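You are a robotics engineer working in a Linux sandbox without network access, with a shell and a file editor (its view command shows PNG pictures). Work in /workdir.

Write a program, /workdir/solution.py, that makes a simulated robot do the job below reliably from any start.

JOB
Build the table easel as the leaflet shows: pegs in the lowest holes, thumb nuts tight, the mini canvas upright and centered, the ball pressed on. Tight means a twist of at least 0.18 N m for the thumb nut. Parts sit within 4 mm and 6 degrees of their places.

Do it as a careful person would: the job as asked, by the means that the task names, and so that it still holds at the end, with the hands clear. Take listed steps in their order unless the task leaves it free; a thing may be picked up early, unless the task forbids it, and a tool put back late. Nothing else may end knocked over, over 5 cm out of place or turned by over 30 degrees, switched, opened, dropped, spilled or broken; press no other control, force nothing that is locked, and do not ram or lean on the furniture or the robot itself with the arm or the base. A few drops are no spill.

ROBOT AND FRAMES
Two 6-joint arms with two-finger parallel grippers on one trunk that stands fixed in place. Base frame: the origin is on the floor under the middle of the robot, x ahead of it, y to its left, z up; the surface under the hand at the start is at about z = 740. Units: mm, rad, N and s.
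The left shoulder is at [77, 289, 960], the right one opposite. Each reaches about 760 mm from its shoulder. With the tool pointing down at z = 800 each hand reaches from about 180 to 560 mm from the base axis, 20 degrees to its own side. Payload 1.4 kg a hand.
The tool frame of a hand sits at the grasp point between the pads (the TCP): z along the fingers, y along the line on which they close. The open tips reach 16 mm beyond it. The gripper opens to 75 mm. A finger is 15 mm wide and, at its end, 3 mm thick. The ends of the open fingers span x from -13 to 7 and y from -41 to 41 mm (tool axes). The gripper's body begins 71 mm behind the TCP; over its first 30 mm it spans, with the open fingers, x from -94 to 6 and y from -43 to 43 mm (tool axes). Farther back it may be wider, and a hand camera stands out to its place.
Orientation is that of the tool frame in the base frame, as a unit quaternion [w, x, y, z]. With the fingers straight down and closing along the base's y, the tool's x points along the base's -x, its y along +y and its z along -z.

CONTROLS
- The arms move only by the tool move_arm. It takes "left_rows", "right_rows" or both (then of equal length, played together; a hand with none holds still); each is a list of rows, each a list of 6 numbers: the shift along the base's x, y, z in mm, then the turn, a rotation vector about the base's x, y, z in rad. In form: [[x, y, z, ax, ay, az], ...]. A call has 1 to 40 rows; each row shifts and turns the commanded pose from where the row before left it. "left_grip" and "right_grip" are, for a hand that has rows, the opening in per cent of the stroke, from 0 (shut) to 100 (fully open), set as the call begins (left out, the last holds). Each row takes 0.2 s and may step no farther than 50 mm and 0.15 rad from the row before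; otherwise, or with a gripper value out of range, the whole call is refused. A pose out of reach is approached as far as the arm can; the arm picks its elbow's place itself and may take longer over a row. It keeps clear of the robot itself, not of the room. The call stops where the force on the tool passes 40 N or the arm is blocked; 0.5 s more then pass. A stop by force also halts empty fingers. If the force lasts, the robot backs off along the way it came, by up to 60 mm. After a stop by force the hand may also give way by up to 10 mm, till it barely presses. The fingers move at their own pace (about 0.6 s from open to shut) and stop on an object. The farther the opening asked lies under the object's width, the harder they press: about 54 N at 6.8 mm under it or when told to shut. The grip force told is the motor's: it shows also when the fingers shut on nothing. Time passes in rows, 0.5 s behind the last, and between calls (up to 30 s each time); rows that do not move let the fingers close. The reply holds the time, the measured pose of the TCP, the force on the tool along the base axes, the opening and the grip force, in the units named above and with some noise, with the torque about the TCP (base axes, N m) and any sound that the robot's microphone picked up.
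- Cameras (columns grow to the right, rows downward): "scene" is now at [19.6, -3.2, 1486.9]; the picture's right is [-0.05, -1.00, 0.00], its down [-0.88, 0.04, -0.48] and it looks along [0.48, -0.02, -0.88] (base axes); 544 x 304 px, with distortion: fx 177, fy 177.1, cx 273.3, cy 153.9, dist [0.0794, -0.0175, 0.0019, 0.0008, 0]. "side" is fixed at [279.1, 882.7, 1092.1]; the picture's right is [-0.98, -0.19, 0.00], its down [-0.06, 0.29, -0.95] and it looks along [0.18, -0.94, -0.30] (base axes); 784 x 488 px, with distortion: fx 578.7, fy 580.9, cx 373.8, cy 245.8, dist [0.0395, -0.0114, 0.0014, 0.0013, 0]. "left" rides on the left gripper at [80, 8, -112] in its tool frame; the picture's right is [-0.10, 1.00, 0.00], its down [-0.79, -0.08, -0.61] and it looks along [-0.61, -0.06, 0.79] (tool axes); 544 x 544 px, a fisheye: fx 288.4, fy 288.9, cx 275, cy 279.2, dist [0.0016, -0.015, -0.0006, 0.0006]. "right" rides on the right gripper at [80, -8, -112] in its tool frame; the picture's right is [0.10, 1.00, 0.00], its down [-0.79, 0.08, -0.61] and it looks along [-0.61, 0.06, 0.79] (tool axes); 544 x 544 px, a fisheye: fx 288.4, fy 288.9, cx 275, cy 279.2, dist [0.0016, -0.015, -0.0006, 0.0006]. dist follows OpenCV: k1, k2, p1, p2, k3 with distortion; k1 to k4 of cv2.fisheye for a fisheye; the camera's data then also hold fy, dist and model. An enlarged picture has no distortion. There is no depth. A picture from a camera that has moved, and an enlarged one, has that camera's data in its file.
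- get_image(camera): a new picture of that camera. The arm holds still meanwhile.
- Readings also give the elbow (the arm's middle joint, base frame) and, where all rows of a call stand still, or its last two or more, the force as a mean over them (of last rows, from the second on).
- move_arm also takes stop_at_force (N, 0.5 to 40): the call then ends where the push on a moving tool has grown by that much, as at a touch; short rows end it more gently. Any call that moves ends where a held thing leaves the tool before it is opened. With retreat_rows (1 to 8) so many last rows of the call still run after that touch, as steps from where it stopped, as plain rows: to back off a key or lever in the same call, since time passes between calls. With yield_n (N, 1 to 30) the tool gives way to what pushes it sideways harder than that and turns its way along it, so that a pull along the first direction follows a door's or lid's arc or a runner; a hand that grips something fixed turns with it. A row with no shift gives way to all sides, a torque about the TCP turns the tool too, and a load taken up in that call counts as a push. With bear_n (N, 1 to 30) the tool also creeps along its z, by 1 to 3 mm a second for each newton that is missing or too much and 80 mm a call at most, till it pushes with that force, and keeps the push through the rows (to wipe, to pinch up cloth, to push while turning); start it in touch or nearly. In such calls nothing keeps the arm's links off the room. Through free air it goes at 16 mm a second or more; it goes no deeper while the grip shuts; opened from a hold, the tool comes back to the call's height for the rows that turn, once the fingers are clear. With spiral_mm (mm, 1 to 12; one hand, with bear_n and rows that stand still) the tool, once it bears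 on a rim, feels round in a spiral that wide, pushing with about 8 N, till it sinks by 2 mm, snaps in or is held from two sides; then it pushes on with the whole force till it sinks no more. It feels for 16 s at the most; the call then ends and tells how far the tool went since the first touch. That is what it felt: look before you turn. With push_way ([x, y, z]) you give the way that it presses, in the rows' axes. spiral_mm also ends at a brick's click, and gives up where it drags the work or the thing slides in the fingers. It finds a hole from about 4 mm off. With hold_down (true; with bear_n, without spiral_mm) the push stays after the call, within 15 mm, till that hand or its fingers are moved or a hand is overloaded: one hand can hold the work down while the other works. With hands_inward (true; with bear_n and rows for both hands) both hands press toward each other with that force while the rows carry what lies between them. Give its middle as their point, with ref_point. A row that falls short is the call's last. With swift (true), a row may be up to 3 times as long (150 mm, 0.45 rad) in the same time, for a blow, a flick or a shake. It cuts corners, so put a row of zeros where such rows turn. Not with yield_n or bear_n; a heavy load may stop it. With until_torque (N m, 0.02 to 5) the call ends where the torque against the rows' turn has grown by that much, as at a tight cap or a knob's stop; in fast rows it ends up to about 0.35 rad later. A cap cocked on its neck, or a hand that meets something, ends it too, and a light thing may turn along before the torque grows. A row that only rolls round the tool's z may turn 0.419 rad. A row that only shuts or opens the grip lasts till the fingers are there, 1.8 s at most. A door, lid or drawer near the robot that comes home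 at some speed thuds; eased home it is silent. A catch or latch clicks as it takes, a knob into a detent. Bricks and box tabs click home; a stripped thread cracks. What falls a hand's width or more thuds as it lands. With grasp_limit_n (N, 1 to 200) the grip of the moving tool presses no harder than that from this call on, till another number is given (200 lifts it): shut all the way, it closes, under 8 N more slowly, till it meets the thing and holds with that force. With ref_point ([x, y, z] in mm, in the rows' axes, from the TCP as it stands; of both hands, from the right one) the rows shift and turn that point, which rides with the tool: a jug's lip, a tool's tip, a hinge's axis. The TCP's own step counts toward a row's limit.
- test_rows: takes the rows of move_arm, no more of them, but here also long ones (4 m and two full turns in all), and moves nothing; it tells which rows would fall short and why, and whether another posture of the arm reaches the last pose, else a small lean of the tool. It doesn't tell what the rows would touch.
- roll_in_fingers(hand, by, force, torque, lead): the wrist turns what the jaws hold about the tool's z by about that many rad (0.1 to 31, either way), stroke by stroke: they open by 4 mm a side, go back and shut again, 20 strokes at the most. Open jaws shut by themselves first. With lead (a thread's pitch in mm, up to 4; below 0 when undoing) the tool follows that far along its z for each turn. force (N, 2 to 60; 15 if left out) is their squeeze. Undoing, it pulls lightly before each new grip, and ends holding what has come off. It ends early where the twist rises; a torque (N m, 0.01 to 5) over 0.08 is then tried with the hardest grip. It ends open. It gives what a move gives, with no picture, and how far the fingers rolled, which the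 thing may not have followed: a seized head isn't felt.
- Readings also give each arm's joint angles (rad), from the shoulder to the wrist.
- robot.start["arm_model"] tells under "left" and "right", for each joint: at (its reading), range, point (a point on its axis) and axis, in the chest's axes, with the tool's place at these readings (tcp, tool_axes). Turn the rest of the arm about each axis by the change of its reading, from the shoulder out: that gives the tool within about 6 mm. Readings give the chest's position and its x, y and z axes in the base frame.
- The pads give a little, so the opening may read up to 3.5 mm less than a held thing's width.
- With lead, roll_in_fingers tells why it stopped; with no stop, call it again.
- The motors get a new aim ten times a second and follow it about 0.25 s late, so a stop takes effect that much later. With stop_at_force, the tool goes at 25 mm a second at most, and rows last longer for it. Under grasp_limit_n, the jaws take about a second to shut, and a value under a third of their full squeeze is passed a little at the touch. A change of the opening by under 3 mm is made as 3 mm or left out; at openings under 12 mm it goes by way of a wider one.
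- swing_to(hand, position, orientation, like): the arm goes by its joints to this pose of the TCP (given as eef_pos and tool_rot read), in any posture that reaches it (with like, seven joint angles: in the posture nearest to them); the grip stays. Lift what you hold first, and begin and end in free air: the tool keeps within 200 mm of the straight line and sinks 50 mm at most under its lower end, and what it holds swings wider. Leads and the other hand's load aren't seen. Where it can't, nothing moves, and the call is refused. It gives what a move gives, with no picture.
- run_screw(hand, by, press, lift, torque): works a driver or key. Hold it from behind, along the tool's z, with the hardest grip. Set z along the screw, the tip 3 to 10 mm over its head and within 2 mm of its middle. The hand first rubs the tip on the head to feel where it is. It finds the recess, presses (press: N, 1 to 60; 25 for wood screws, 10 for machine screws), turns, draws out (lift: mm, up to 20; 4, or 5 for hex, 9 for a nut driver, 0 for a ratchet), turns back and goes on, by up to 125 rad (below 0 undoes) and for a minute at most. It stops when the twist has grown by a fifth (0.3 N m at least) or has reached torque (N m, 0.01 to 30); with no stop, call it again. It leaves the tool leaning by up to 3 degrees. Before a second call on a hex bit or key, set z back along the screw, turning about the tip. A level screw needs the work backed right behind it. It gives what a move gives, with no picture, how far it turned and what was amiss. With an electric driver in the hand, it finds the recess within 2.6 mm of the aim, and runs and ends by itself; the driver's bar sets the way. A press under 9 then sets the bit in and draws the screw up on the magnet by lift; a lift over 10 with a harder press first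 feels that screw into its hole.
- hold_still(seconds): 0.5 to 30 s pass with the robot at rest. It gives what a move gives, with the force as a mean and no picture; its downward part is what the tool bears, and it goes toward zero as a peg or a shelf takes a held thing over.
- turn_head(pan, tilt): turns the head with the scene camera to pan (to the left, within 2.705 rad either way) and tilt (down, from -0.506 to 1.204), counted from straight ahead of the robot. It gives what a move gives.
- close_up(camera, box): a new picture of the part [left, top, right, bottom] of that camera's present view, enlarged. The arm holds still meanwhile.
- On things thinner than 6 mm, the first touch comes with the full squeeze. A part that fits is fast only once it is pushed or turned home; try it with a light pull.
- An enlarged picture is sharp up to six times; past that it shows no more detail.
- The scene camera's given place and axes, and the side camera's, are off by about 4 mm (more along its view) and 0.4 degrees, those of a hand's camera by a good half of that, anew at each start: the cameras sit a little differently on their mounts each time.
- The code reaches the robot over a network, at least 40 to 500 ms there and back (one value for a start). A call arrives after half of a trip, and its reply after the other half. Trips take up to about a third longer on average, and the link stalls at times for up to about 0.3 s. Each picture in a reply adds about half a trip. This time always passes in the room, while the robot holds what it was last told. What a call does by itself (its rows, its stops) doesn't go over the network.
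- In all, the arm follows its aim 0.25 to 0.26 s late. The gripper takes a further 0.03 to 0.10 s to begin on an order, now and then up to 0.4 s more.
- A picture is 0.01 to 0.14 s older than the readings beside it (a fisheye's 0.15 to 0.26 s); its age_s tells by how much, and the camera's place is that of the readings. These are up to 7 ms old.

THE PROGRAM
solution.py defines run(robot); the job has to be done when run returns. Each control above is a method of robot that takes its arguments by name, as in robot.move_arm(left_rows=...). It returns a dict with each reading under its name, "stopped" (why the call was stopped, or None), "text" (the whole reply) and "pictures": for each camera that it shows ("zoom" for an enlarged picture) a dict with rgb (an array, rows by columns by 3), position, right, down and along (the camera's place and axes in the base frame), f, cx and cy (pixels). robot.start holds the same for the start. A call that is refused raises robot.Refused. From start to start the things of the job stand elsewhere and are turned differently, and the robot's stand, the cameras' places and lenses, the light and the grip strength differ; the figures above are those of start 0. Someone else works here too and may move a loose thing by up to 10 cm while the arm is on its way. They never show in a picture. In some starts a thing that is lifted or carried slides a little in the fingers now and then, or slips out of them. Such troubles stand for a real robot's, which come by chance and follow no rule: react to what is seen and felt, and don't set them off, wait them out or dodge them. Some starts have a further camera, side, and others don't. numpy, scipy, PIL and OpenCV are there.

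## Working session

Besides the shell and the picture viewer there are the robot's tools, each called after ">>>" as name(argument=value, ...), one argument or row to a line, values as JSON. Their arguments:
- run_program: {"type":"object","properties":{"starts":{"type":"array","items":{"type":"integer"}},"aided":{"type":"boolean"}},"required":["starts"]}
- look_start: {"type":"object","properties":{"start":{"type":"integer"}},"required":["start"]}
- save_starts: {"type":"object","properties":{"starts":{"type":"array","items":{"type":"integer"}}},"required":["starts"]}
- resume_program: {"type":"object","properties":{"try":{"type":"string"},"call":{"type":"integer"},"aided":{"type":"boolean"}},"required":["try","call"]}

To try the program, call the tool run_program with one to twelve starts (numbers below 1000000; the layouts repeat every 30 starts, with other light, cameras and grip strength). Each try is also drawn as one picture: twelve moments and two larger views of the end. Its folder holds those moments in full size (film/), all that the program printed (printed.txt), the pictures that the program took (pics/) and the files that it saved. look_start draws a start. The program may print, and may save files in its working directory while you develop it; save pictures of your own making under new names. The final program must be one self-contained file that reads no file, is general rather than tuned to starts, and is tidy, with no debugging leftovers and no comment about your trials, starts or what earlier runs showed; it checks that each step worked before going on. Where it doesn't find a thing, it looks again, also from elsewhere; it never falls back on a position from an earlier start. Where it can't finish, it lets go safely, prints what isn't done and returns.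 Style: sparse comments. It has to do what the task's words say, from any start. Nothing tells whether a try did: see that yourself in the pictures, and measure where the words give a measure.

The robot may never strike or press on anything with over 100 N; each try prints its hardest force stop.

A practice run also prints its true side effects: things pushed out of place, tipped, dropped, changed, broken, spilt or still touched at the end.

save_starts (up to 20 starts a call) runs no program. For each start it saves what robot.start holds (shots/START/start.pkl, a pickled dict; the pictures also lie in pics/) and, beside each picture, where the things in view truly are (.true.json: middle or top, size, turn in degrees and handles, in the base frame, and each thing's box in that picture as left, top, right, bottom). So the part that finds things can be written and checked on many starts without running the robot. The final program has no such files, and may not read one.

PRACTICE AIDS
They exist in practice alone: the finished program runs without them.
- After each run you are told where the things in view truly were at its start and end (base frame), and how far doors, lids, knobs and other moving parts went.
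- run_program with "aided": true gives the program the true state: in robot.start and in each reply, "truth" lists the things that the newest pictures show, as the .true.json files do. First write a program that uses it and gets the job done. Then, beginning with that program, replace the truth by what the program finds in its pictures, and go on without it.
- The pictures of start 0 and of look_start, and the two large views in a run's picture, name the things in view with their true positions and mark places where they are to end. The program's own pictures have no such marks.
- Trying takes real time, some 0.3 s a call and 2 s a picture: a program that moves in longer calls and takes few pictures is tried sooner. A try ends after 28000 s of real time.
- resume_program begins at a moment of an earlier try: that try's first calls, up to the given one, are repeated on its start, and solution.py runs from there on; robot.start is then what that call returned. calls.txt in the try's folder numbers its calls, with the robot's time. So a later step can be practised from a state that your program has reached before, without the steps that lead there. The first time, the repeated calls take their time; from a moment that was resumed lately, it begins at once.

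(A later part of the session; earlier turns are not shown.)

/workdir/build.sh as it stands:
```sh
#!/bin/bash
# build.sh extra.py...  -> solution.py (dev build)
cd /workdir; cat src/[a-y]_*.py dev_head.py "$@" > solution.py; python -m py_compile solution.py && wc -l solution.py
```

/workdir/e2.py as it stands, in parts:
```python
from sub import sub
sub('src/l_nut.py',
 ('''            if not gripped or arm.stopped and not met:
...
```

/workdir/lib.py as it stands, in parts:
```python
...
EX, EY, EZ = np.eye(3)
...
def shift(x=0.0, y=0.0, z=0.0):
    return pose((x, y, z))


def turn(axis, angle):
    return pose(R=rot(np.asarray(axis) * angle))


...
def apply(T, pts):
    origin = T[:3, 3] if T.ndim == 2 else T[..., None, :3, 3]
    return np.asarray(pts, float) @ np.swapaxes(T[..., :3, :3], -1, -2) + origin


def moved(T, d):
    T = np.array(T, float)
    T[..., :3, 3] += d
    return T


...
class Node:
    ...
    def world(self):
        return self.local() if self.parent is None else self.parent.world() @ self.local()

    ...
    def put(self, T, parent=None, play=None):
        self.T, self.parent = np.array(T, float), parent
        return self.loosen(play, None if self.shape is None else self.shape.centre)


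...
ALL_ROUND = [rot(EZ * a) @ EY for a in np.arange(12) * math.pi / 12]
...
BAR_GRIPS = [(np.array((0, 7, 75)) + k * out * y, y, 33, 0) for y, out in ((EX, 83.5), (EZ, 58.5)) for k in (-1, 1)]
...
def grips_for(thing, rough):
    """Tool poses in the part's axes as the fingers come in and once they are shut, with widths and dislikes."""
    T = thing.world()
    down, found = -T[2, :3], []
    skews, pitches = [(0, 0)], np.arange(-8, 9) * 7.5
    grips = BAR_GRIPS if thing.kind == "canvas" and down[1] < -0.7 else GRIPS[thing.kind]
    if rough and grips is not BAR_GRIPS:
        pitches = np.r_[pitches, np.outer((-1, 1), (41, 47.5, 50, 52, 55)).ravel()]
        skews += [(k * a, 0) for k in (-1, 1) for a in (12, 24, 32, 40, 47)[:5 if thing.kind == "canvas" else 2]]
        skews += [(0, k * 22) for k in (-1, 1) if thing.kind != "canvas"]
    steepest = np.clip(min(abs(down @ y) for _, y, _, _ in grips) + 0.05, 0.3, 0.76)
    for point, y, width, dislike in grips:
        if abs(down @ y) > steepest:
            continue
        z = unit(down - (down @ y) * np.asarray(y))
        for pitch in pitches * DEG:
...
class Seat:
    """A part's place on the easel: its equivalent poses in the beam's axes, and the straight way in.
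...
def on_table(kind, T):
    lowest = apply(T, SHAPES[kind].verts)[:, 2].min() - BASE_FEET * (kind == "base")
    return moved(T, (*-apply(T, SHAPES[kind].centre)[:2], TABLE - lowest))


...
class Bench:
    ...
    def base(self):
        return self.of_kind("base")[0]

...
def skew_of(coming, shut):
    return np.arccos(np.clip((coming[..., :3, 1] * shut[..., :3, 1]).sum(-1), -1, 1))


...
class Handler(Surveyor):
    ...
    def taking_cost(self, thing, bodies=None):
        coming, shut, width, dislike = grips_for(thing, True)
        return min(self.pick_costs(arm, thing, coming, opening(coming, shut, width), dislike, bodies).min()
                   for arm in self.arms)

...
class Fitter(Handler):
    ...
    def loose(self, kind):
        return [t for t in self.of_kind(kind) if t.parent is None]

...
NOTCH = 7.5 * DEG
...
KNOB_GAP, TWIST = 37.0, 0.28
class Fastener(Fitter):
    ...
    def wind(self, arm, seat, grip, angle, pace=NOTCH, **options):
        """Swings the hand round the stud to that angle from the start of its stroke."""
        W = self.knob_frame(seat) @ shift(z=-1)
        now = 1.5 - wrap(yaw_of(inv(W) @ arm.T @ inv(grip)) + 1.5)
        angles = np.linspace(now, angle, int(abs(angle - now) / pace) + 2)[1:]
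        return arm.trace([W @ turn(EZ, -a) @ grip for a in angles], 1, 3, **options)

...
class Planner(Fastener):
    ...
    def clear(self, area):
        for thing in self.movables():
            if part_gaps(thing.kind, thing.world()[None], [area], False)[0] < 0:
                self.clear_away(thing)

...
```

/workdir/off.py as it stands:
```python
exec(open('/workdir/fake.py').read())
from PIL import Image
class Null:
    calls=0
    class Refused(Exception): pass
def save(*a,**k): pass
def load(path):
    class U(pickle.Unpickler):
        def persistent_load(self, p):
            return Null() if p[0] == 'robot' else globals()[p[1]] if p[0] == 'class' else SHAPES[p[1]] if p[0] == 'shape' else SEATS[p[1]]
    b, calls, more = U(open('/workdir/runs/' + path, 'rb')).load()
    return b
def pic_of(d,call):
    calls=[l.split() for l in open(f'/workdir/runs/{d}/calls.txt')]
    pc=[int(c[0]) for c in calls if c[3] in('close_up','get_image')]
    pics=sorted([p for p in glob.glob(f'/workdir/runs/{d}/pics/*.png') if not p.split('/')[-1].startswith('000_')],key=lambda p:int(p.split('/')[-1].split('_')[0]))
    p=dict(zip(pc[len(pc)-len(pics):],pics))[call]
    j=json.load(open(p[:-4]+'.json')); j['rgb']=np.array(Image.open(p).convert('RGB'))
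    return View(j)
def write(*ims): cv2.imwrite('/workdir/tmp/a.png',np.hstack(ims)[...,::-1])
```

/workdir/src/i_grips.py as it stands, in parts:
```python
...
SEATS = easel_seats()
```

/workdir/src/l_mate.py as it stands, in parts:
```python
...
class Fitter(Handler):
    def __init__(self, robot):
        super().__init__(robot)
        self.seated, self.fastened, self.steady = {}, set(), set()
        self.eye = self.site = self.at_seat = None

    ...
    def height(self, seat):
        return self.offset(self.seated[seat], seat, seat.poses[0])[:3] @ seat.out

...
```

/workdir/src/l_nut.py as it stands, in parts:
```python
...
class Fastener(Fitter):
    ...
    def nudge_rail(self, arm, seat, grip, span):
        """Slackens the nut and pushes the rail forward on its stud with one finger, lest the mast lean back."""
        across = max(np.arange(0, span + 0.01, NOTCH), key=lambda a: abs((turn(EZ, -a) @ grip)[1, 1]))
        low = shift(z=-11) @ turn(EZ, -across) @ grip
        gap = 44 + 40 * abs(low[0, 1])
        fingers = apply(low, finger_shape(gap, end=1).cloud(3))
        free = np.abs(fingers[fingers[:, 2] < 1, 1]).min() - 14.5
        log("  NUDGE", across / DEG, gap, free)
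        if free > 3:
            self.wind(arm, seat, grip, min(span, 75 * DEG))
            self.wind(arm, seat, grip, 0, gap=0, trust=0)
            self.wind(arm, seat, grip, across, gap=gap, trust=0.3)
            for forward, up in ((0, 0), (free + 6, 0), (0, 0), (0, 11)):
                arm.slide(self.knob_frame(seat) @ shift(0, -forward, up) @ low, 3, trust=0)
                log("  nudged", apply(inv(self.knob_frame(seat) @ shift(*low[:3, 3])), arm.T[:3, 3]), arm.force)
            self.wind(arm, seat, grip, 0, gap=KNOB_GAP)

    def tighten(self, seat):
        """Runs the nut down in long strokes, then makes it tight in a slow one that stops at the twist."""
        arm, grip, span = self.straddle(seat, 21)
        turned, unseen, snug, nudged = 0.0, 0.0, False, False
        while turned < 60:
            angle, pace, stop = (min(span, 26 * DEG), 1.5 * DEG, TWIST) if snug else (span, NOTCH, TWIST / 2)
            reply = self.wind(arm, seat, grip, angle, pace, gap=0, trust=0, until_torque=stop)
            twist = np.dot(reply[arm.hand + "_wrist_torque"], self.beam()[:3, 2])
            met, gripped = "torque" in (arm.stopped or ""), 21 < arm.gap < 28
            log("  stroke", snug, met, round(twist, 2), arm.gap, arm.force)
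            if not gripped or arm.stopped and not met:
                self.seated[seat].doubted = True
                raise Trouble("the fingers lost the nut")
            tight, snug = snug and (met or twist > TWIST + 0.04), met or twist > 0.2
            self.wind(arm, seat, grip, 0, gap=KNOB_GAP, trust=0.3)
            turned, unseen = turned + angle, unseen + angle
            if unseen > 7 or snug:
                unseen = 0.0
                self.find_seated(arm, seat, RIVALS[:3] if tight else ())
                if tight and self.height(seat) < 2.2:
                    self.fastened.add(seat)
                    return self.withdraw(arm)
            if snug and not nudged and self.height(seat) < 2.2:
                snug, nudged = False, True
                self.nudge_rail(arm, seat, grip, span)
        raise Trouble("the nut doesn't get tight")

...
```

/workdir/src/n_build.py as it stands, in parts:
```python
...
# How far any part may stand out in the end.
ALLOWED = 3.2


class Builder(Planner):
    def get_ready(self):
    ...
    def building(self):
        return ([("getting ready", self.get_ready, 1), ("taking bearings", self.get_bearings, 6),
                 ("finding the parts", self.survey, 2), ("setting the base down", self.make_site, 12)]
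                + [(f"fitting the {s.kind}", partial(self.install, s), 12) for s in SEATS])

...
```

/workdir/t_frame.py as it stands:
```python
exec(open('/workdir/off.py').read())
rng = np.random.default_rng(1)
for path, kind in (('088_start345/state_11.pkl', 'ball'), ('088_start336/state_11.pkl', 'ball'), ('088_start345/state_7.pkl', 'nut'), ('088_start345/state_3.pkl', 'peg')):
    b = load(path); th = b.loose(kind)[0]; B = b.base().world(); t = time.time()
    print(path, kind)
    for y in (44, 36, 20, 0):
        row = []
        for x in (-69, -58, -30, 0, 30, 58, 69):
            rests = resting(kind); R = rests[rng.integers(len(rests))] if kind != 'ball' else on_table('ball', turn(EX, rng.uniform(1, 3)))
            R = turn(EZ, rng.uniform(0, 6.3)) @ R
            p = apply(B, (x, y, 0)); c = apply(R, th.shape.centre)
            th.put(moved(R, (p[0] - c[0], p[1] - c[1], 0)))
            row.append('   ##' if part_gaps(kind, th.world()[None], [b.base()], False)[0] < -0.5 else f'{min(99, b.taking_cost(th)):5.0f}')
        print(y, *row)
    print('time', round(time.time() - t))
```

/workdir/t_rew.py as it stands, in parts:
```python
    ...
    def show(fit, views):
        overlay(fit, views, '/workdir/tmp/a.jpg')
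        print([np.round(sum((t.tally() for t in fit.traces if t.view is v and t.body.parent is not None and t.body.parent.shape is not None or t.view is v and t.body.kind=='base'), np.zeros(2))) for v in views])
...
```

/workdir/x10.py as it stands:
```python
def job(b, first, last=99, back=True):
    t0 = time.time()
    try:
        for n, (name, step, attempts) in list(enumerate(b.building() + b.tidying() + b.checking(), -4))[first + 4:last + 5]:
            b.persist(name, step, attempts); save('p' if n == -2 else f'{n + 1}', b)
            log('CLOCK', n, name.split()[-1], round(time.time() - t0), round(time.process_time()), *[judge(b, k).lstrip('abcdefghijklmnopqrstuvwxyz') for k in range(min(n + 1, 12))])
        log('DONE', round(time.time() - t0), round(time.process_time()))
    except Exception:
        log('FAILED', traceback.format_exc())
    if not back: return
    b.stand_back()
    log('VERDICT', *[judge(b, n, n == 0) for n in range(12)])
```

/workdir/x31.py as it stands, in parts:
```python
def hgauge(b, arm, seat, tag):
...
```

>>> resume_program(
  try="080_start334",
  call=408,
  aided=true,
)

```text
start 334: the program crashed; ended at 796 s after 0 calls; force stops 0; side effects: none; picture: runs/093_start334/film.png
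truly, at the start (base frame, mm): easel base middle [564.0, 191.0, 764.0], turned -1.0 degrees; easel upright middle [504.0, 469.0, 748.0], turned -1.0 degrees; ledge peg middle [318.0, 257.0, 747.0], turned 81.0 degrees; easel upright middle [440.0, 514.0, 748.0], turned 10.0 degrees; ledge peg middle [305.0, -113.0, 747.0], turned -107.0 degrees; canvas ledge middle [332.0, 25.0, 750.0], turned -91.0 degrees; cross rail middle [476.0, 38.0, 748.0], turned -20.0 degrees; easel mast middle [368.0, 565.0, 746.0], turned 1.0 degrees; mini canvas middle [652.0, 498.0, 821.0], turned -114.0 degrees; canvas clamp middle [604.0, -154.0, 753.0], turned 76.0 degrees; thumb nut middle [432.0, -110.0, 747.0], turned 76.0 degrees; thumb nut middle [584.0, -245.0, 747.0], turned 10.0 degrees; mast ball middle [540.0, -67.0, 751.0], turned -75.0 degrees; wine charm box middle [380.0, -590.0, 753.0], turned -82.0 degrees; peg holder middle [360.0, -150.0, 755.0], turned -90.0 degrees; varnish jar middle [380.0, -690.0, 760.0], turned -90.0 degrees
truly, at the end (base frame, mm): easel base middle [409.0, 33.0, 764.0], turned 165.0 degrees; easel upright middle [474.0, 26.0, 848.0], turned -15.0 degrees; ledge peg middle [478.0, 38.0, 803.0], turned 158.0 degrees; easel upright middle [349.0, 61.0, 848.0], turned -15.0 degrees; ledge peg middle [352.0, 72.0, 803.0], turned 158.0 degrees; canvas ledge middle [416.0, 62.0, 821.0], turned 165.0 degrees; cross rail middle [408.0, 31.0, 916.0], turned -15.0 degrees; easel mast middle [368.0, 565.0, 746.0], turned 1.0 degrees; mini canvas middle [652.0, 498.0, 821.0], turned -114.0 degrees; canvas clamp middle [604.0, -154.0, 753.0], turned 76.0 degrees; thumb nut middle [432.0, -110.0, 747.0], turned 76.0 degrees; thumb nut middle [584.0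, -245.0, 747.0], turned 10.0 degrees; mast ball middle [540.0, -67.0, 751.0], turned -75.0 degrees; peg holder middle [360.0, -150.0, 755.0], turned -90.0 degrees; wine charm box middle [380.0, -590.0, 753.0], turned -82.0 degrees; varnish jar middle [380.0, -690.0, 760.0], turned -90.0 degrees
Traceback (most recent call last):
  File "solution.py", line 3242, in run
    job(b, 6, 7, back=False)
    ^^^
NameError: name 'job' is not defined
```

```bash
cd /workdir && cp old/final_4.py solution.py; d=$(ls -d runs/09[3-9]* | tail -1); echo $d; grep "^H\|FAILED\|TROUBLE\|CLOCK\|Error" $d/log.txt | cut -c1-170
```

```text
runs/093_start334
```

```bash
cd /workdir && ./build.sh x10.py x31.py && python - <<'EOF'
import ast, builtins
t = ast.parse(open('solution.py').read())
loaded = {x.id for x in ast.walk(t) if isinstance(x, ast.Name) and isinstance(x.ctx, ast.Load)}
stored = {x.id for x in ast.walk(t) if isinstance(x, ast.Name) and isinstance(x.ctx, ast.Store)} | {x.name for x in ast.walk(t) if isinstance(x, (ast.FunctionDef, ast.ClassDef, ast.ExceptHandler))} | {x.arg for x in ast.walk(t) if isinstance(x, ast.arg)} | {(x.asname or x.name) for x in ast.walk(t) if isinstance(x, ast.alias)}
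print(loaded - stored - set(dir(builtins)))
EOF
```

```text
3252 solution.py
set()
```

>>> resume_program(
  try="080_start334",
  call=408,
  aided=true,
)

```text
start 334: the program ran to its end; ended at 1867 s after 340 calls; force stops 0; side effects: none; picture: runs/094_start334/film.png
truly, at the start (base frame, mm): easel base middle [564.0, 191.0, 764.0], turned -1.0 degrees; easel upright middle [504.0, 469.0, 748.0], turned -1.0 degrees; ledge peg middle [318.0, 257.0, 747.0], turned 81.0 degrees; easel upright middle [440.0, 514.0, 748.0], turned 10.0 degrees; ledge peg middle [305.0, -113.0, 747.0], turned -107.0 degrees; canvas ledge middle [332.0, 25.0, 750.0], turned -91.0 degrees; cross rail middle [476.0, 38.0, 748.0], turned -20.0 degrees; easel mast middle [368.0, 565.0, 746.0], turned 1.0 degrees; mini canvas middle [652.0, 498.0, 821.0], turned -114.0 degrees; canvas clamp middle [604.0, -154.0, 753.0], turned 76.0 degrees; thumb nut middle [432.0, -110.0, 747.0], turned 76.0 degrees; thumb nut middle [584.0, -245.0, 747.0], turned 10.0 degrees; mast ball middle [540.0, -67.0, 751.0], turned -75.0 degrees; wine charm box middle [380.0, -590.0, 753.0], turned -82.0 degrees; peg holder middle [360.0, -150.0, 755.0], turned -90.0 degrees; varnish jar middle [380.0, -690.0, 760.0], turned -90.0 degrees
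truly, at the end (base frame, mm): easel base middle [401.0, 22.0, 764.0], turned 171.0 degrees; easel upright middle [467.0, 22.0, 848.0], turned -9.0 degrees; ledge peg middle [469.0, 34.0, 803.0], turned 164.0 degrees; easel upright middle [338.0, 42.0, 848.0], turned -9.0 degrees; ledge peg middle [340.0, 54.0, 803.0], turned 163.0 degrees; canvas ledge middle [406.0, 51.0, 821.0], turned 171.0 degrees; cross rail middle [400.0, 19.0, 916.0], turned -9.0 degrees; easel mast middle [368.0, 565.0, 746.0], turned 1.0 degrees; mini canvas middle [652.0, 498.0, 821.0], turned -114.0 degrees; canvas clamp middle [604.0, -154.0, 753.0], turned 76.0 degrees; thumb nut middle [336.0, 26.0, 930.0], turned 15.0 degrees; thumb nut middle [464.0, 7.0, 930.0], turned 84.0 degrees; mast ball middle [540.0, -67.0, 751.0], turned -75.0 degrees; peg holder middle [360.0, -150.0, 755.0], turned -90.0 degrees
```

```bash
cd /workdir && cp old/final_4.py solution.py; d=$(ls -d runs/09[3-9]* | tail -1); echo $d; grep "^H\|FAILED\|TROUBLE\|CLOCK\|Error" $d/log.txt | cut -c1-170
```

```text
runs/094_start334
H 0 snug                   h  0.91 z  0.23 q 0.93 0.91 [-1,1,0] [0,2,0] [-1,4,0] [0,2,0] [-130,2,0]
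H 0    nudged              h -1.03 z -0.03 q 0.93 0.87 [0,2,0] [0,1,0] [-1,2,1] [0,5,1] [-130,5,1]
H 0 (0, 0) 0 at 74         h  0.81 z  0.15 q 0.92 0.91 [0,1,0] [0,1,0] [1,4,0] [0,2,0] [-130,2,0]
H 0    nudged              h -0.90 z  0.12 q 0.94 0.94 [0,1,0] [1,0,0] [1,1,1] [0,2,1] [-130,2,1]
H 0 (2.5, 0) 0 at 74       h  0.47 z  0.04 q 0.91 0.9 [0,1,0] [0,1,0] [0,4,0] [0,2,0] [-130,2,0]
H 0    nudged              h -0.75 z -0.03 q 0.93 0.95 [0,1,0] [0,1,0] [0,1,1] [0,1,1] [-130,1,1]
H 0 (-2.5, 0) 0 at 74      h  0.88 z  0.20 q 0.92 0.89 [0,1,0] [0,1,0] [1,3,1] [0,2,0] [-130,2,0]
H 0    nudged              h -0.87 z  0.02 q 0.94 0.92 [0,1,0] [0,1,0] [0,2,1] [0,1,1] [-130,1,1]
H 0 (0, 2.5) 0 at 75       h  0.82 z  0.06 q 0.92 0.89 [0,2,0] [0,1,0] [1,3,1] [1,4,0] [-129,4,0]
H 0    nudged              h -0.71 z -0.09 q 0.94 0.93 [0,1,0] [0,1,0] [0,2,1] [0,1,1] [-130,1,1]
H 0 (0, -2.5) 0 at 75      h  1.01 z  0.15 q 0.91 0.89 [0,1,0] [1,0,0] [1,2,1] [0,1,1] [-130,1,1]
H 0    nudged              h -0.75 z  0.03 q 0.92 0.95 [0,1,0] [1,0,0] [1,1,1] [0,1,1] [-130,1,1]
H 0 (0, 0) 1 at 101        h  0.98 z  0.07 q 0.91 0.9 [0,1,0] [1,0,0] [1,3,1] [1,3,0] [-129,3,0]
H 0    nudged              h  1.51 z  1.31 q 0.89 0.14 [0,0,0] [1,1,0] [1,1,1] [0,0,1] [-130,0,1]
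H 0 (2.5, 2) 1 at 27       h -6.09 z  0.29 q 0.84 0.12 [1,1,0] [0,3,0] [1,5,0] [0,4,1] [-130,4,1]
CLOCK 6 nut 294 11 [0,0,0] [0,2,0] [0,-2,0] [0,0,0] [0,1,-1] [1,2,1] [0,1,0]
H 1 snug                   h  0.83 z  0.56 q 0.86 0.73 [0,0,0] [1,1,0] [1,2,1] [1,1,1] [0,1,1]
H 1    nudged              h -0.77 z  0.29 q 0.86 0.74 [0,0,0] [1,1,0] [1,1,1] [1,1,0] [0,1,1]
H 1 (0, 0) 0 at 74         h -0.49 z  0.13 q 0.85 0.73 [0,0,0] [1,1,0] [1,1,1] [1,1,1] [0,1,1]
H 1    nudged              h -0.34 z  0.32 q 0.86 0.73 [0,0,0] [1,1,0] [1,1,1] [1,1,1] [0,1,1]
H 1 (2.5, 0) 0 at 74       h -0.39 z  0.13 q 0.85 0.73 [0,0,0] [0,2,0] [1,2,1] [0,1,0] [0,2,1]
H 1    nudged              h -0.22 z  0.23 q 0.86 0.74 [0,0,0] [1,1,0] [1,1,1] [1,1,0] [0,1,1]
H 1 (-2.5, 0) 0 at 71      h  0.02 z  0.12 q 0.85 0.74 [0,0,0] [0,2,0] [1,2,1] [1,1,1] [0,1,1]
H 1    nudged              h  0.04 z  0.40 q 0.87 0.75 [0,0,0] [1,1,0] [1,2,1] [1,1,1] [0,1,1]
H 1 (0, 2.5) 0 at 76       h -0.16 z  0.02 q 0.87 0.7 [0,0,0] [0,2,0] [1,2,1] [1,1,0] [0,2,0]
H 1    nudged              h -0.76 z  0.30 q 0.85 0.75 [0,0,0] [0,2,0] [1,1,1] [1,1,1] [0,1,1]
H 1 (0, -2.5) 0 at 73      h -0.64 z  0.11 q 0.84 0.74 [0,0,0] [0,2,0] [1,2,1] [1,1,0] [0,2,0]
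H 1    nudged              h -0.74 z  0.31 q 0.87 0.74 [0,0,0] [1,1,0] [1,1,1] [1,1,0] [0,1,1]
H 1 (0, 0) 1 at 75         h -0.30 z  0.24 q 0.86 0.73 [0,0,0] [0,2,0] [1,1,1] [1,1,1] [0,1,1]
H 1    nudged              h -0.80 z  0.32 q 0.86 0.74 [0,0,0] [1,1,0] [1,1,1] [1,1,0] [0,1,1]
H 1 (2.5, 2) 1 at 72       h -0.39 z  0.27 q 0.86 0.68 [0,1,0] [0,2,0] [1,3,1] [0,2,0] [0,3,0]
CLOCK 7 nut 608 21 [0,1,0] [0,2,0] [0,-1,0] [0,0,0] [0,1,-1] [1,3,1] [0,2,0] [0,3,0]
```

```bash
cd /workdir; sed -n 100,121p src/i_grips.py; grep -n "SEATS\[" src/*.py; cat src/[a-y]_*.py > lib.py; timeout 300 python t_frame.py; sed -n 22,39p src/e_parts.py; grep -n "def pick\b" -A42 src/k_handle.py; grep -n "def close_on" -A22 src/k_handle.py
```

```text
    hole, shoulder, stud, dowel = (z - SOCKET_DEPTH for z in (42, 148.4, 176, 256))
    ledge, rail_top, foot = hole + 7, shoulder + 16, -SOCKET_DEPTH
    sides = list(enumerate((-SOCKET_X, SOCKET_X)))
    return ([Seat("upright", shift(x, 0, foot), 2, (x, 0, foot), [SOCKET_DEPTH], (0.15, 0.15, 0.4, 0.7, 0.7, 1), side=i)
             for i, x in sides]
            + [Seat("peg", shift(x, -21.2, hole) @ turn(EX, -math.pi / 2), 36, (x, 16.8, hole), [24.8],
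                    (0.3, 0.3, 1.5, 1.5, 1.5, 0), out=-EY, side=i) for i, x in sides]
            + [Seat("ledge", shift(0, -LEDGE_HOLES, ledge), 1, (0, 0, ledge), [shoulder - ledge],
                    (0.7, 0.7, 0.7, 2.5, 0.4, 0.5), stud - ledge),
               Seat("rail", shift(0, 0, shoulder), 2, (0, 0, shoulder), [stud - shoulder],
                    (1.2, 1.5, 0.4, 1, 0.3, 0.7))]
            + [Seat("nut", shift(x, 0, rail_top), 24, (x, 0, rail_top), [stud - rail_top],
                    (1, 1.5, 1.5, 1, 1, 0), side=i) for i, x in sides]
            + [Seat("mast", shift(0, 0, foot), 2, (0, 0, foot), [z - foot for z in (rail_top, ledge + 20, 0)],
                    (0.2, 0.2, 0.5, 0.6, 0.5, 0.8)),
               Seat("canvas", shift(0, -25.7, ledge + 12), 1, (0, -25.7, ledge + 12), [8], (2, 1.5, 0.6, 2, 0.3, 0.7)),
               Seat("clamp", shift(0, -CLAMP_HOLE, ledge + 155), 1, (0, 0, ledge + 162), [dowel - 8.5 - ledge - 162, 7],
                    (1.5, 2, 1.5, 2, 1, 2), dowel - ledge - 155),
               Seat("ball", shift(0, 0, dowel - 8.5), 24, (0, 0, dowel - 8.5), [8.5], (1.5, 2, 1.5, 0, 0, 0))])


SEATS = easel_seats()
src/l_mate.py:214:        self.steady.discard(SEATS[seat.side])
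src/m_site.py:12:                                              for s in SEATS[:SEATS.index(seat)]]
src/n_build.py:88:        return any(s in self.seated and s.kind != seat.kind for s in SEATS[SEATS.index(seat):])
src/n_build.py:221:        checks = [(f"checking the {s.kind}", partial(self.check, s), 3) for s in SEATS[-3:]]
src/n_build.py:222:        return checks[:-1] + [("straightening the frame", partial(self.straighten, SEATS[-1]), 3)] + checks[-1:]
088_start345/state_11.pkl ball
44    99    99     5     5    10    99    99
36    99    99    99     9     6    99    99
20    99    99    99    99    99    99    99
0    ##    ##    ##    ##    ##    ##    ##
time 32
088_start336/state_11.pkl ball
44    99    99    99    99     9    99    99
36    99    99     5    99    99    99    99
20    99    99    99     3    10    99    12
0    ##    ##    ##    ##    ##    ##    99
time 27
088_start345/state_7.pkl nut
44    99    99    12    99    99    99    99
36    99    99    99     7     5    99    99
20    99    99     8     7    11    99    99
0    ##    ##    ##    ##    99    99    99
time 87
088_start345/state_3.pkl peg
44     8    99     4    ##     4    99     7
36     6     8     5     8     4     4     5
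20     8     5     1     1     1    99    99
0    99     3    99    10     2     7    99
time 20
    rail = Shape(WOOD).box((-85, 85), (-14.5, 14.5), (0, 16)).slot(11.85, 6.7, shift(0, 0, 16))
    clamp = Shape(WOOD).box((-25, 25), (-29, 29), (7, 27)).slot(11.7, 6.6, shift(0, CLAMP_HOLE, 27))
    clamp.slot(11.7, 6.6, shift(0, CLAMP_HOLE, 7) @ turn(EX, math.pi))
    upright = Shape(WOOD).bar([(6.5, 6.5, 0), (8, 8, 3.1), (8, 8, 145), (6.8, 6.8, 148.4)], smooth=0.8)
    upright.lathe([(2.8, 148.4), (2.8, 176)], n=12, tint=STEEL)
    holder = Shape(BLUE).box((-110, 110), (-10, 10), (0, 6), seen=False)
    for k in (-1, 1):
        base.solid(eased_box((k * 83.3, k * 105), (-87.4, 87.4), (3.8, 20.6)), smooth=0.5)
        base.slot(8.25, 8.25, BEAM @ shift(k * SOCKET_X))
        ledge.slot(8.8, 8.8, shift(k * SOCKET_X, LEDGE_HOLES, 20))
        rail.slot(3.7, 3.7, shift(k * SOCKET_X, 0, 16))
        clamp.box((-25, 25), (k * 23.2, k * 29), (0, 7))
        holder.box((-110, 110), (k * 10, k * 35), (0, 30))
        for z in (42, 62, 82):
            upright.bore(3, shift(0, k * 8, z) @ turn(EX, -k * math.pi / 2))
    mast = Shape(BROWN).bar([(8.1, 3.5, 0), (11, 6, 7), (11, 6, 245.8), (9.4, 4.4, 247.5)], smooth=0.8)
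    mast.lathe([(3.9, 247.5), (3.9, 256)], n=16)
    peg = Shape(RED).lathe([(7, 0), (7, 13.2)]).lathe([(2.75, 13.2), (2.75, 35), (1.7, 38)], n=16)
165:    def pick(self, thing, plan):
166-        def in_sight(T):
167-            return in_view(T @ arm.lens.T, middle(thing) + 10 * OCTAHEDRON, [PLATFORM], 0).all()
168-
169-        arm = plan.arm
170-        if thing.kind == "peg" and abs((thing.world() @ plan.coming)[2, 1]) > 0.15:
171-            # Leaning fingers come in narrow, or the lower one meets the table before the upper one is round the peg.
172-            plan.gap = plan.width + 10
173-        self.park(self.other(arm))
174-        self.failed_grips.append(thing.world() @ plan.coming)
175-        hovers = self.approach(thing.world() @ plan.coming, np.arange(HOVER, 180, 20))
176-        self.go(arm, arm.joints(next(filter(in_sight, hovers), hovers[0]))[0], plan.gap)
177-        self.look_at(arm, thing, 14, thing.kind in ("mast", "upright", "ledge", "clamp", "peg"))
178-        arm.slide(self.approach(thing.world() @ plan.coming)[1], trust=0.4)
179-        if in_sight(arm.T):
180-            self.look_at(arm, thing, 5)
181-        arm.slide(thing.world() @ plan.coming, 6, stop_at_force=14)
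182-        log("at grip", gap_between(thing.world() @ plan.coming, arm.T) / MM_DEG, arm.stopped, arm.force)
183-        if norm(gap_between(thing.world() @ plan.coming, arm.T)[:3]) > 7:
184-            raise Trouble(f"the fingers don't get down to the {thing.kind}")
185-        thing.taken_from = thing.world()
186-        if self.racked(thing):
187-            self.unrack(thing, plan)
188-        else:
189-            self.close_on(thing, plan)
190-            arm.slide(moved(arm.T, (42 if thing.kind == "canvas" else 22) * EZ), 8)
191-        if self.find_hold(arm):
192-            self.failed_grips.pop()
193-
194-    def close_on(self, thing, plan):
195-        arm = plan.arm
196-        arm.set_gap(0)
197-        log("shut", arm.gap, plan.width, arm.force)
198-        if abs(arm.gap + 1 - plan.width) > 3.5:
199-            arm.set_gap(plan.gap)
200-            raise Trouble(f"the fingers missed the {thing.kind}")
201-        arm.held, thing.grip, thing.width = thing.put(inv(plan.shut), arm.tool), plan.shut, plan.width
202-
203-    def racked(self, thing):
204-        return thing.kind == "canvas" and norm(thing.world()[:3, 3] - self.of_kind("holder")[0].world()[:3, 3]) < 20
205-
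206-    def unrack(self, thing, plan):
207-        """Tips the canvas flat between the pads, and draws it near enough to lift it straight out of its holder."""
194:    def close_on(self, thing, plan):
195-        arm = plan.arm
196-        arm.set_gap(0)
197-        log("shut", arm.gap, plan.width, arm.force)
198-        if abs(arm.gap + 1 - plan.width) > 3.5:
199-            arm.set_gap(plan.gap)
200-            raise Trouble(f"the fingers missed the {thing.kind}")
201-        arm.held, thing.grip, thing.width = thing.put(inv(plan.shut), arm.tool), plan.shut, plan.width
202-
203-    def racked(self, thing):
204-        return thing.kind == "canvas" and norm(thing.world()[:3, 3] - self.of_kind("holder")[0].world()[:3, 3]) < 20
205-
206-    def unrack(self, thing, plan):
207-        """Tips the canvas flat between the pads, and draws it near enough to lift it straight out of its holder."""
208-        def first_in_reach(poses, rise):
209-            runs = np.array([[P @ shift(z=z) @ plan.shut for z in (0, rise)] for P in poses])
210-            return poses[np.minimum(arm.joints(runs)[1].min(1), 0.1).argmax()]
211-
212-        arm, T, far = plan.arm, thing.world(), np.sign(plan.coming[1, 2].round(2))
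213-        holder, edge = self.of_kind("holder")[0], shift(0, -35 * far, -6)
214-        tipped = first_in_reach([T @ edge @ turn(EX, far * a * DEG) @ inv(edge) for a in range(30)], 0)
215-        drawn = first_in_reach([T @ shift(y=-far * s) for s in range(0, 160, 4)], 42)
216-        log("UNRACK", far, gap_between(T, tipped) / MM_DEG, gap_between(T, drawn)[:3])
```

```bash
cd /workdir && cp -r src old/src_4 && python - <<'EOF'
p='src/i_grips.py'; s=open(p).read()
old='''            + [Seat("nut", shift(x, 0, rail_top), 24, (x, 0, rail_top), [stud - rail_top],
                    (1, 1.5, 1.5, 1, 1, 0), side=i) for i, x in sides]
'''
new='''            # The first nut's twist levers the rail along its stud: from the right one, that is forward.
            + [Seat("nut", shift(x, 0, rail_top), 24, (x, 0, rail_top), [stud - rail_top],
                    (1, 1.5, 1.5, 1, 1, 0), side=i) for i, x in sides[::-1]]
'''
assert old in s; s=s.replace(old,new)
old='''    if rough and grips is not BAR_GRIPS:
'''
new='''    if rough and thing.kind == "ball":
        grips = grips + [((0, 0, 10), y, 26, 6) for y in ALL_ROUND @ T[:3, :3] if 0.05 < abs(y[2]) < 0.7]
    if rough and grips is not BAR_GRIPS:
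'''
assert old in s; s=s.replace(old,new)
open(p,'w').write(s)
EOF
cat src/[a-y]_*.py > lib.py
cat > t_frame2.py <<'EOF'
exec(open('/workdir/off.py').read())
import sys
from multiprocessing import Pool
def row(a):
    path, y, slack = a
    globals()['opening'] = lambda coming, shut, width: np.minimum(75.0, width + slack + 8 * np.round(5 * skew_of(coming, shut)))
    rng = np.random.default_rng(y)
    b = load(path); th = b.loose('ball')[0]; B = b.base().world(); out = []
    for x in (-69, -58, -30, 0, 30, 58, 69):
        R = turn(EZ, rng.uniform(0, 6.3)) @ on_table('ball', turn(EX, rng.uniform(1, 3)))
        p = apply(B, (x, y, 0)); c = apply(R, th.shape.centre)
        th.put(moved(R, (p[0] - c[0], p[1] - c[1], 0)))
        out.append(f'{min(99, b.taking_cost(th)):5.0f}')
    return f'{path[4:12]} slack {slack} y {y} ' + ' '.join(out)
jobs = [(p, y, s) for s in (15, 8) for p in ('088_start345/state_11.pkl', '088_start336/state_11.pkl') for y in (44, 34, 20)]
with Pool(4) as P:
    for l in P.imap(row, jobs): print(l, flush=True)
EOF
nproc; time OMP_NUM_THREADS=1 OPENBLAS_NUM_THREADS=1 timeout 100 python t_frame2.py; grep -n "grips_for(\|opening(" src/*.py; grep -n "def staged_plan" -A34 src/*.py | cut -d- -f3-; grep -n "def tumble_plans" -A22 src/*.py | cut -d- -f3-
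```

```text
2
start345 slack 15 y 44    99    99    10    99    99    99    99
start345 slack 15 y 34    99    99     3     4     5    99    99
start345 slack 15 y 20    99    99     9     4    99    99    99
start336 slack 15 y 44    99    99    10    99     8    99    99
start336 slack 15 y 34    99    99     7     7     2    99    99
start336 slack 15 y 20    99    99    99     1     6     6    99
src/i_grips.py:34:def grips_for(thing, rough):
src/k_handle.py:19:def opening(coming, shut, width):
src/k_handle.py:30:        self.gap = float(opening(coming, shut, width))
src/k_handle.py:80:        coming, shut, width, dislike = grips_for(thing, True)
src/k_handle.py:81:        return min(self.pick_costs(arm, thing, coming, opening(coming, shut, width), dislike, bodies).min()
src/k_handle.py:368:        grips = grips_for(thing, True)
src/k_handle.py:377:            at_best = self.pick_costs(arm, thing, coming, opening(coming, shut, width), dislike + there.min(0))
src/l_mate.py:296:        coming, shut, width, dislike = grips_for(thing, rough)
src/l_mate.py:305:            cost = self.pick_costs(arm, thing, coming, opening(coming, shut, width), cost)
src/m_site.py:19:        coming, shut, width, dislike = grips_for(thing, seat.kind == "canvas")
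src/m_site.py:20:        taking = np.array([self.pick_costs(a, thing, coming, opening(coming, shut, width), dislike) for a in self.arms])
src/l_mate.py:310:    def staged_plan(self, seat, thing, rest=None, short=np.eye(4)):
        """Moves the part to a spot from which it can be seated, as it lies or to just short of another rest."""
        spots, crowding = self.spots(thing, rest)
        onward = np.full(len(spots), NEVER)
        lying = thing if rest is None else new_thing(thing.kind, rest)
        for arm, coming, _, width, cost, _ in self.grip_table(seat, lying, False):
            g = np.argsort(cost)[:30]
            total = cost[g] + self.reach_cost(arm, self.approach(spots[:, None] @ coming[g]))
            s = np.argsort(total.min(1))[:120]
            best = g[total[s].argmin(1)]
            bodies = [t for t in self.things if t is not thing] + self.fixtures
            room = self.room_cost(arm, self.approach(spots[s] @ coming[best]), np.minimum(75, width[best] + 15), bodies)
            onward[s] = np.minimum(onward[s], total[s].min(1) + room)
        good = np.argsort(onward + crowding)[:60]
        return self.transfer_plan(thing, spots[good] @ short, (onward + crowding)[good])

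    def tumble_plans(self, seat, thing):
        """Plans that lay a fallen part on another side; the hand can't turn quite so far, so it tips the last bit."""
        T = thing.world()
        for axis in np.unique([y for _, y, _, _ in GRIPS[thing.kind] if abs(T[2, :3] @ y) < 0.14], axis=0):
            for k in (-1, 1):
                rest, landing = (on_table(thing.kind, T @ turn(axis, k * a * DEG)) for a in (90, 77.5))
                if apply(rest, thing.shape.centre)[2] < TABLE + 32:
                    yield self.staged_plan(seat, thing, rest, inv(rest) @ landing)

    def loose(self, kind):
        return [t for t in self.of_kind(kind) if t.parent is None]

    def fetch(self, seat):
        """Takes a part for the seat in a grip that can seat it, laying it elsewhere first if need be."""
        for thing in self.movables():
            if thing.kind != seat.kind and unevenness(thing.kind, thing.world()) > 4:
                self.clear_away(thing)
        for moves in range(4):
            loose = self.loose(seat.kind)
src/l_mate.py:326:    def tumble_plans(self, seat, thing):
        """Plans that lay a fallen part on another side; the hand can't turn quite so far, so it tips the last bit."""
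        T = thing.world()
        for axis in np.unique([y for _, y, _, _ in GRIPS[thing.kind] if abs(T[2, :3] @ y) < 0.14], axis=0):
            for k in (-1, 1):
                rest, landing = (on_table(thing.kind, T @ turn(axis, k * a * DEG)) for a in (90, 77.5))
                if apply(rest, thing.shape.centre)[2] < TABLE + 32:
                    yield self.staged_plan(seat, thing, rest, inv(rest) @ landing)

    def loose(self, kind):
        return [t for t in self.of_kind(kind) if t.parent is None]

    def fetch(self, seat):
        """Takes a part for the seat in a grip that can seat it, laying it elsewhere first if need be."""
        for thing in self.movables():
            if thing.kind != seat.kind and unevenness(thing.kind, thing.world()) > 4:
                self.clear_away(thing)
        for moves in range(4):
            loose = self.loose(seat.kind)
            if not loose:
                raise Trouble(f"the {seat.kind} can't be found")
            for thing in loose:
                if thing.fallen and thing.kind in SMALL:
real	1m40.019s
user	0m0.528s
sys	0m0.045s
```

```bash
cd /workdir && sed -n '1,15p' x31.py > x32.py && cat >> x32.py <<'EOF'
    if tag.startswith('snug'): show(fit, [view])
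def run(robot):
    b, more = load(robot, '080_start334/state_6.pkl')
    globals()['save'] = lambda *a, **k: None
    straddle, withdraw, nudge, now = b.straddle, b.withdraw, b.nudge_rail, {}
    def st(seat, wanted):
        now['seat'] = seat; now['plan'] = straddle(seat, wanted); return now['plan']
    def look(tag):
        seat, (arm, grip, span) = now['seat'], now['plan']
        across = max(np.arange(0, span + 0.01, NOTCH), key=lambda a: abs((turn(EZ, -a) @ grip)[1, 1]))
        b.wind(arm, seat, grip, across, gap=KNOB_GAP); hgauge(b, arm, seat, tag); b.wind(arm, seat, grip, 0, gap=KNOB_GAP)
    def nd(*a):
        look('snug'); nudge(*a)
    def wd(arm):
        if now.get('seat') in b.fastened:
            look('tight'); now.clear()
        return withdraw(arm)
    b.straddle, b.withdraw, b.nudge_rail = st, wd, nd
    job(b, 6, 7, back=True)
EOF
sed -n 12,18p x32.py
```

```text
    p = apply(nodes[0].world(), (0, 0, 0))
    own = apply(inv(nodes[1].world()), p)
    h = -own[1] * np.sign(nodes[1].world()[:3, 1] @ R[:, 1])
    log('H', seat.side, tag.ljust(22), f'h {h:5.2f} z {own[2] - 16:5.2f} q', round(fit.quality(nodes[0]), 2), round(fit.quality(nodes[1]), 2), *[judge(b, k).lstrip('abcdefghijklmnopqrstuvwxyz') for k in (0, 1, 5, 6, 7)])
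    if tag.startswith('snug'): show(fit, [view])
def run(robot):
    b, more = load(robot, '080_start334/state_6.pkl')
```

```bash
cd /workdir && python - <<'EOF'
p='src/i_grips.py'; s=open(p).read()
old='''    if rough and thing.kind == "ball":
        grips = grips + [((0, 0, 10), y, 26, 6) for y in ALL_ROUND @ T[:3, :3] if 0.05 < abs(y[2]) < 0.7]
'''
assert old in s; open(p,'w').write(s.replace(old,''))
EOF
diff -r old/src_4 src; ./build.sh x10.py x32.py
```

```text
diff -r old/src_4/i_grips.py src/i_grips.py
110a111
>             # The first nut's twist levers the rail along its stud: from the right one, that is forward.
112c113
<                     (1, 1.5, 1.5, 1, 1, 0), side=i) for i, x in sides]
---
>                     (1, 1.5, 1.5, 1, 1, 0), side=i) for i, x in sides[::-1]]
3242 solution.py
```

>>> resume_program(
  try="080_start334",
  call=408,
  aided=true,
)

```text
start 334: the program ran to its end; ended at 1471 s after 199 calls; force stops 0; side effects: none; picture: runs/095_start334/film.png
truly, at the start (base frame, mm): easel base middle [564.0, 191.0, 764.0], turned -1.0 degrees; easel upright middle [504.0, 469.0, 748.0], turned -1.0 degrees; ledge peg middle [318.0, 257.0, 747.0], turned 81.0 degrees; easel upright middle [440.0, 514.0, 748.0], turned 10.0 degrees; ledge peg middle [305.0, -113.0, 747.0], turned -107.0 degrees; canvas ledge middle [332.0, 25.0, 750.0], turned -91.0 degrees; cross rail middle [476.0, 38.0, 748.0], turned -20.0 degrees; easel mast middle [368.0, 565.0, 746.0], turned 1.0 degrees; mini canvas middle [652.0, 498.0, 821.0], turned -114.0 degrees; canvas clamp middle [604.0, -154.0, 753.0], turned 76.0 degrees; thumb nut middle [432.0, -110.0, 747.0], turned 76.0 degrees; thumb nut middle [584.0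, -245.0, 747.0], turned 10.0 degrees; mast ball middle [540.0, -67.0, 751.0], turned -75.0 degrees; wine charm box middle [380.0, -590.0, 753.0], turned -82.0 degrees; peg holder middle [360.0, -150.0, 755.0], turned -90.0 degrees; varnish jar middle [380.0, -690.0, 760.0], turned -90.0 degrees
truly, at the end (base frame, mm): easel base middle [407.0, 31.0, 764.0], turned 163.0 degrees; easel upright middle [472.0, 23.0, 848.0], turned -18.0 degrees; ledge peg middle [476.0, 35.0, 803.0], turned 155.0 degrees; easel upright middle [348.0, 60.0, 848.0], turned -18.0 degrees; ledge peg middle [351.0, 72.0, 803.0], turned 158.0 degrees; canvas ledge middle [416.0, 60.0, 821.0], turned 163.0 degrees; cross rail middle [406.0, 30.0, 916.0], turned -17.0 degrees; easel mast middle [368.0, 565.0, 746.0], turned 1.0 degrees; mini canvas middle [652.0, 498.0, 821.0], turned -114.0 degrees; canvas clamp middle [604.0, -154.0, 753.0], turned 76.0 degrees; thumb nut middle [344.0, 46.0, 931.0], turned 3.0 degrees; thumb nut middle [467.0, 9.0, 931.0], turned 31.0 degrees; mast ball middle [540.0, -67.0, 751.0], turned -75.0 degrees; wine charm box middle [380.0, -590.0, 753.0], turned -82.0 degrees; varnish jar middle [380.0, -690.0, 760.0], turned -90.0 degrees; brush box middle [490.0, -630.0, 751.0], turned -92.0 degrees
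```

```bash
cd /workdir && cp old/final_4.py solution.py; d=$(ls -d runs/09[3-9]* | tail -1); echo $d; grep "^H\|FAILED\|TROUBLE\|CLOCK\|Error\|VERDICT\|STROKE\|NUDGE\|nudged" $d/log.txt | cut -c1-190
```

```text
runs/095_start334
STROKE right 157.5
H 1 snug                   h  0.82 z  0.34 q 0.86 0.69 [0,1,0] [0,1,0] [-1,2,1] [0,2,0] [130,2,0]
  NUDGE 127.49999999999999 44.000000000000014 7.800000000000004
  nudged [ 0.77  0.82 -0.34] [0.82 0.76 1.11]
  nudged [  0.57 -12.29  -0.01] [-2.43 -3.94 -1.49]
  nudged [ 0.3   0.86 -1.15] [2.51 3.64 0.48]
  nudged [0.33 0.41 9.36] [-0.86 -0.37 -1.96]
H 1 tight                  h  0.06 z  0.10 q 0.85 0.67 [0,0,0] [0,1,0] [0,3,1] [1,3,0] [131,3,0]
CLOCK 6 nut 223 10 [0,0,0] [0,1,0] [0,-1,0] [0,-1,0] [0,0,-1] [0,3,1] [1,3,0]
STROKE right 149.99999999999997
H 0 snug                   h -0.13 z  0.43 q 0.91 0.9 [-1,1,0] [0,0,0] [0,1,1] [0,0,1] [1,0,1]
  NUDGE 127.49999999999999 44.000000000000014 7.800000000000011
  nudged [0.05 0.21 0.92] [-0.1  -0.74  1.18]
  nudged [  0.26 -11.36  -0.29] [-3.55 -5.05 -0.99]
  nudged [ 0.18  0.15 -1.65] [2.94 3.37 0.47]
  nudged [ 0.25 -0.56  8.72] [-0.74 -0.23 -1.94]
H 0 tight                  h  0.02 z  0.78 q 0.89 0.88 [1,0,0] [0,0,0] [0,1,1] [0,0,1] [1,0,1]
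CLOCK 7 nut 450 18 [1,0,0] [0,0,0] [0,-2,-1] [1,-1,0] [0,0,-1] [0,1,1] [0,0,1] [1,0,1]
VERDICT upright[1,0,0] upright[0,1,0] peg[0,-2,-1] peg[1,-1,0] ledge[0,0,-1] rail[1,1,1] nut[0,1,1] nut[1,0,1] mast[193,-463,-225] canvas[-98,-469,-163] clamp[-242,158,-200] ball[-156,82,-25
```

```bash
cd /workdir && cp old/src_4/i_grips.py src/i_grips.py && python - <<'EOF'
def sub(p, old, new):
    s=open(p).read(); assert s.count(old)==1, (p, old); open(p,'w').write(s.replace(old,new))
sub('src/l_nut.py', '''        """Runs the nut down in long strokes, then makes it tight in a slow one that stops at the twist."""
        arm, grip, span = self.straddle(seat, 21)
        turned, unseen, snug, nudged = 0.0, 0.0, False, False
        while turned < 60:
''', '''        """Runs the nut down in long strokes, then makes it tight in a slow one that stops at the twist.

        The nudged rail stays forward only while the other nut holds it, so the first nut waits for the second.
        """
        arm, grip, span = self.straddle(seat, 21)
        turned, unseen, snug, nudged = 0.0, 0.0, seat in self.run_down, False
        while turned < 60:
            if snug and not nudged and self.height(seat) < 2.2:
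                self.run_down.add(seat)
                if len(self.run_down) < 2:
                    return self.withdraw(arm)
                snug, nudged = False, True
                self.nudge_rail(arm, seat, grip, span)
''')
sub('src/l_nut.py', '''            if snug and not nudged and self.height(seat) < 2.2:
                snug, nudged = False, True
                self.nudge_rail(arm, seat, grip, span)
        raise''', '''        raise''')
sub('src/l_nut.py', '''                if tight and self.height(seat) < 2.2:
                    self.fastened.add(seat)
''', '''                if tight and self.height(seat) < 2.2:
                    self.run_down.add(seat)
                    self.fastened.add(seat)
''')
sub('src/l_nut.py', '(free + 6, 0)', '(free + 7.5, 0)')
sub('src/l_mate.py', 'self.seated, self.fastened, self.steady = {}, set(), set()', 'self.seated, self.run_down, self.fastened, self.steady = {}, set(), set(), set()')
sub('src/n_build.py', '''ALLOWED = 3.2
''', '''ALLOWED = 3.2
# The first nut has a second turn, to be made tight.
TURNS = SEATS[:8] + SEATS[6:7] + SEATS[8:]
''')
sub('src/n_build.py', 'partial(self.install, s), 12) for s in SEATS])', 'partial(self.install, s), 12) for s in TURNS])')
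sub('x32.py', "    globals()['save'] = lambda *a, **k: None\n", "    globals()['save'] = lambda *a, **k: None; b.run_down = set()\n")
sub('x32.py', "look('snug'); nudge(*a)", "look('snug'); nudge(*a); look('nudged')")
sub('x32.py', "job(b, 6, 7, back=True)", "job(b, 6, 8, back=False)")
EOF
grep -n "fastened" src/*.py | cut -c1-150; ./build.sh x10.py x32.py
```

```text
src/l_mate.py:11:        self.seated, self.run_down, self.fastened, self.steady = {}, set(), set(), set()
src/l_nut.py:99:                    self.fastened.add(seat)
src/l_nut.py:117:                self.fastened.add(seat)
src/n_build.py:99:        loose = seat.kind in HIGHEST_LOOSE and seat not in self.fastened
src/n_build.py:122:        if seat.kind in HIGHEST_LOOSE and seat not in self.fastened:
src/n_build.py:133:                if attempt or seat in self.fastened or self.direct_plan(seat, self.seated[seat]).cost >= NEVER:
src/n_build.py:135:            if seat in self.fastened:
src/n_build.py:136:                self.fastened.remove(seat)
3250 solution.py
```

>>> resume_program(
  try="080_start334",
  call=408,
  aided=true,
)

```text
start 334: the program ran to its end; ended at 1493 s after 206 calls; force stops 0; side effects: none; picture: runs/096_start334/film.png
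truly, at the start (base frame, mm): easel base middle [564.0, 191.0, 764.0], turned -1.0 degrees; easel upright middle [504.0, 469.0, 748.0], turned -1.0 degrees; ledge peg middle [318.0, 257.0, 747.0], turned 81.0 degrees; easel upright middle [440.0, 514.0, 748.0], turned 10.0 degrees; ledge peg middle [305.0, -113.0, 747.0], turned -107.0 degrees; canvas ledge middle [332.0, 25.0, 750.0], turned -91.0 degrees; cross rail middle [476.0, 38.0, 748.0], turned -20.0 degrees; easel mast middle [368.0, 565.0, 746.0], turned 1.0 degrees; mini canvas middle [652.0, 498.0, 821.0], turned -114.0 degrees; canvas clamp middle [604.0, -154.0, 753.0], turned 76.0 degrees; thumb nut middle [432.0, -110.0, 747.0], turned 76.0 degrees; thumb nut middle [584.0, -245.0, 747.0], turned 10.0 degrees; mast ball middle [540.0, -67.0, 751.0], turned -75.0 degrees; wine charm box middle [380.0, -590.0, 753.0], turned -82.0 degrees; peg holder middle [360.0, -150.0, 755.0], turned -90.0 degrees; varnish jar middle [380.0, -690.0, 760.0], turned -90.0 degrees
truly, at the end (base frame, mm): easel base middle [407.0, 32.0, 764.0], turned 164.0 degrees; easel upright middle [473.0, 24.0, 848.0], turned -18.0 degrees; ledge peg middle [477.0, 36.0, 803.0], turned 156.0 degrees; easel upright middle [348.0, 60.0, 848.0], turned -17.0 degrees; ledge peg middle [352.0, 72.0, 803.0], turned 157.0 degrees; canvas ledge middle [416.0, 61.0, 821.0], turned 164.0 degrees; cross rail middle [407.0, 31.0, 916.0], turned -16.0 degrees; easel mast middle [368.0, 565.0, 746.0], turned 1.0 degrees; mini canvas middle [652.0, 498.0, 821.0], turned -114.0 degrees; canvas clamp middle [604.0, -154.0, 753.0], turned 76.0 degrees; thumb nut middle [344.0, 46.0, 931.0], turned -169.0 degrees; thumb nut middle [469.0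, 10.0, 931.0], turned -8.0 degrees; mast ball middle [540.0, -67.0, 751.0], turned -75.0 degrees; peg holder middle [360.0, -150.0, 755.0], turned -90.0 degrees; leaflet middle [824.0, 73.0, 873.0], turned -81.0 degrees
```

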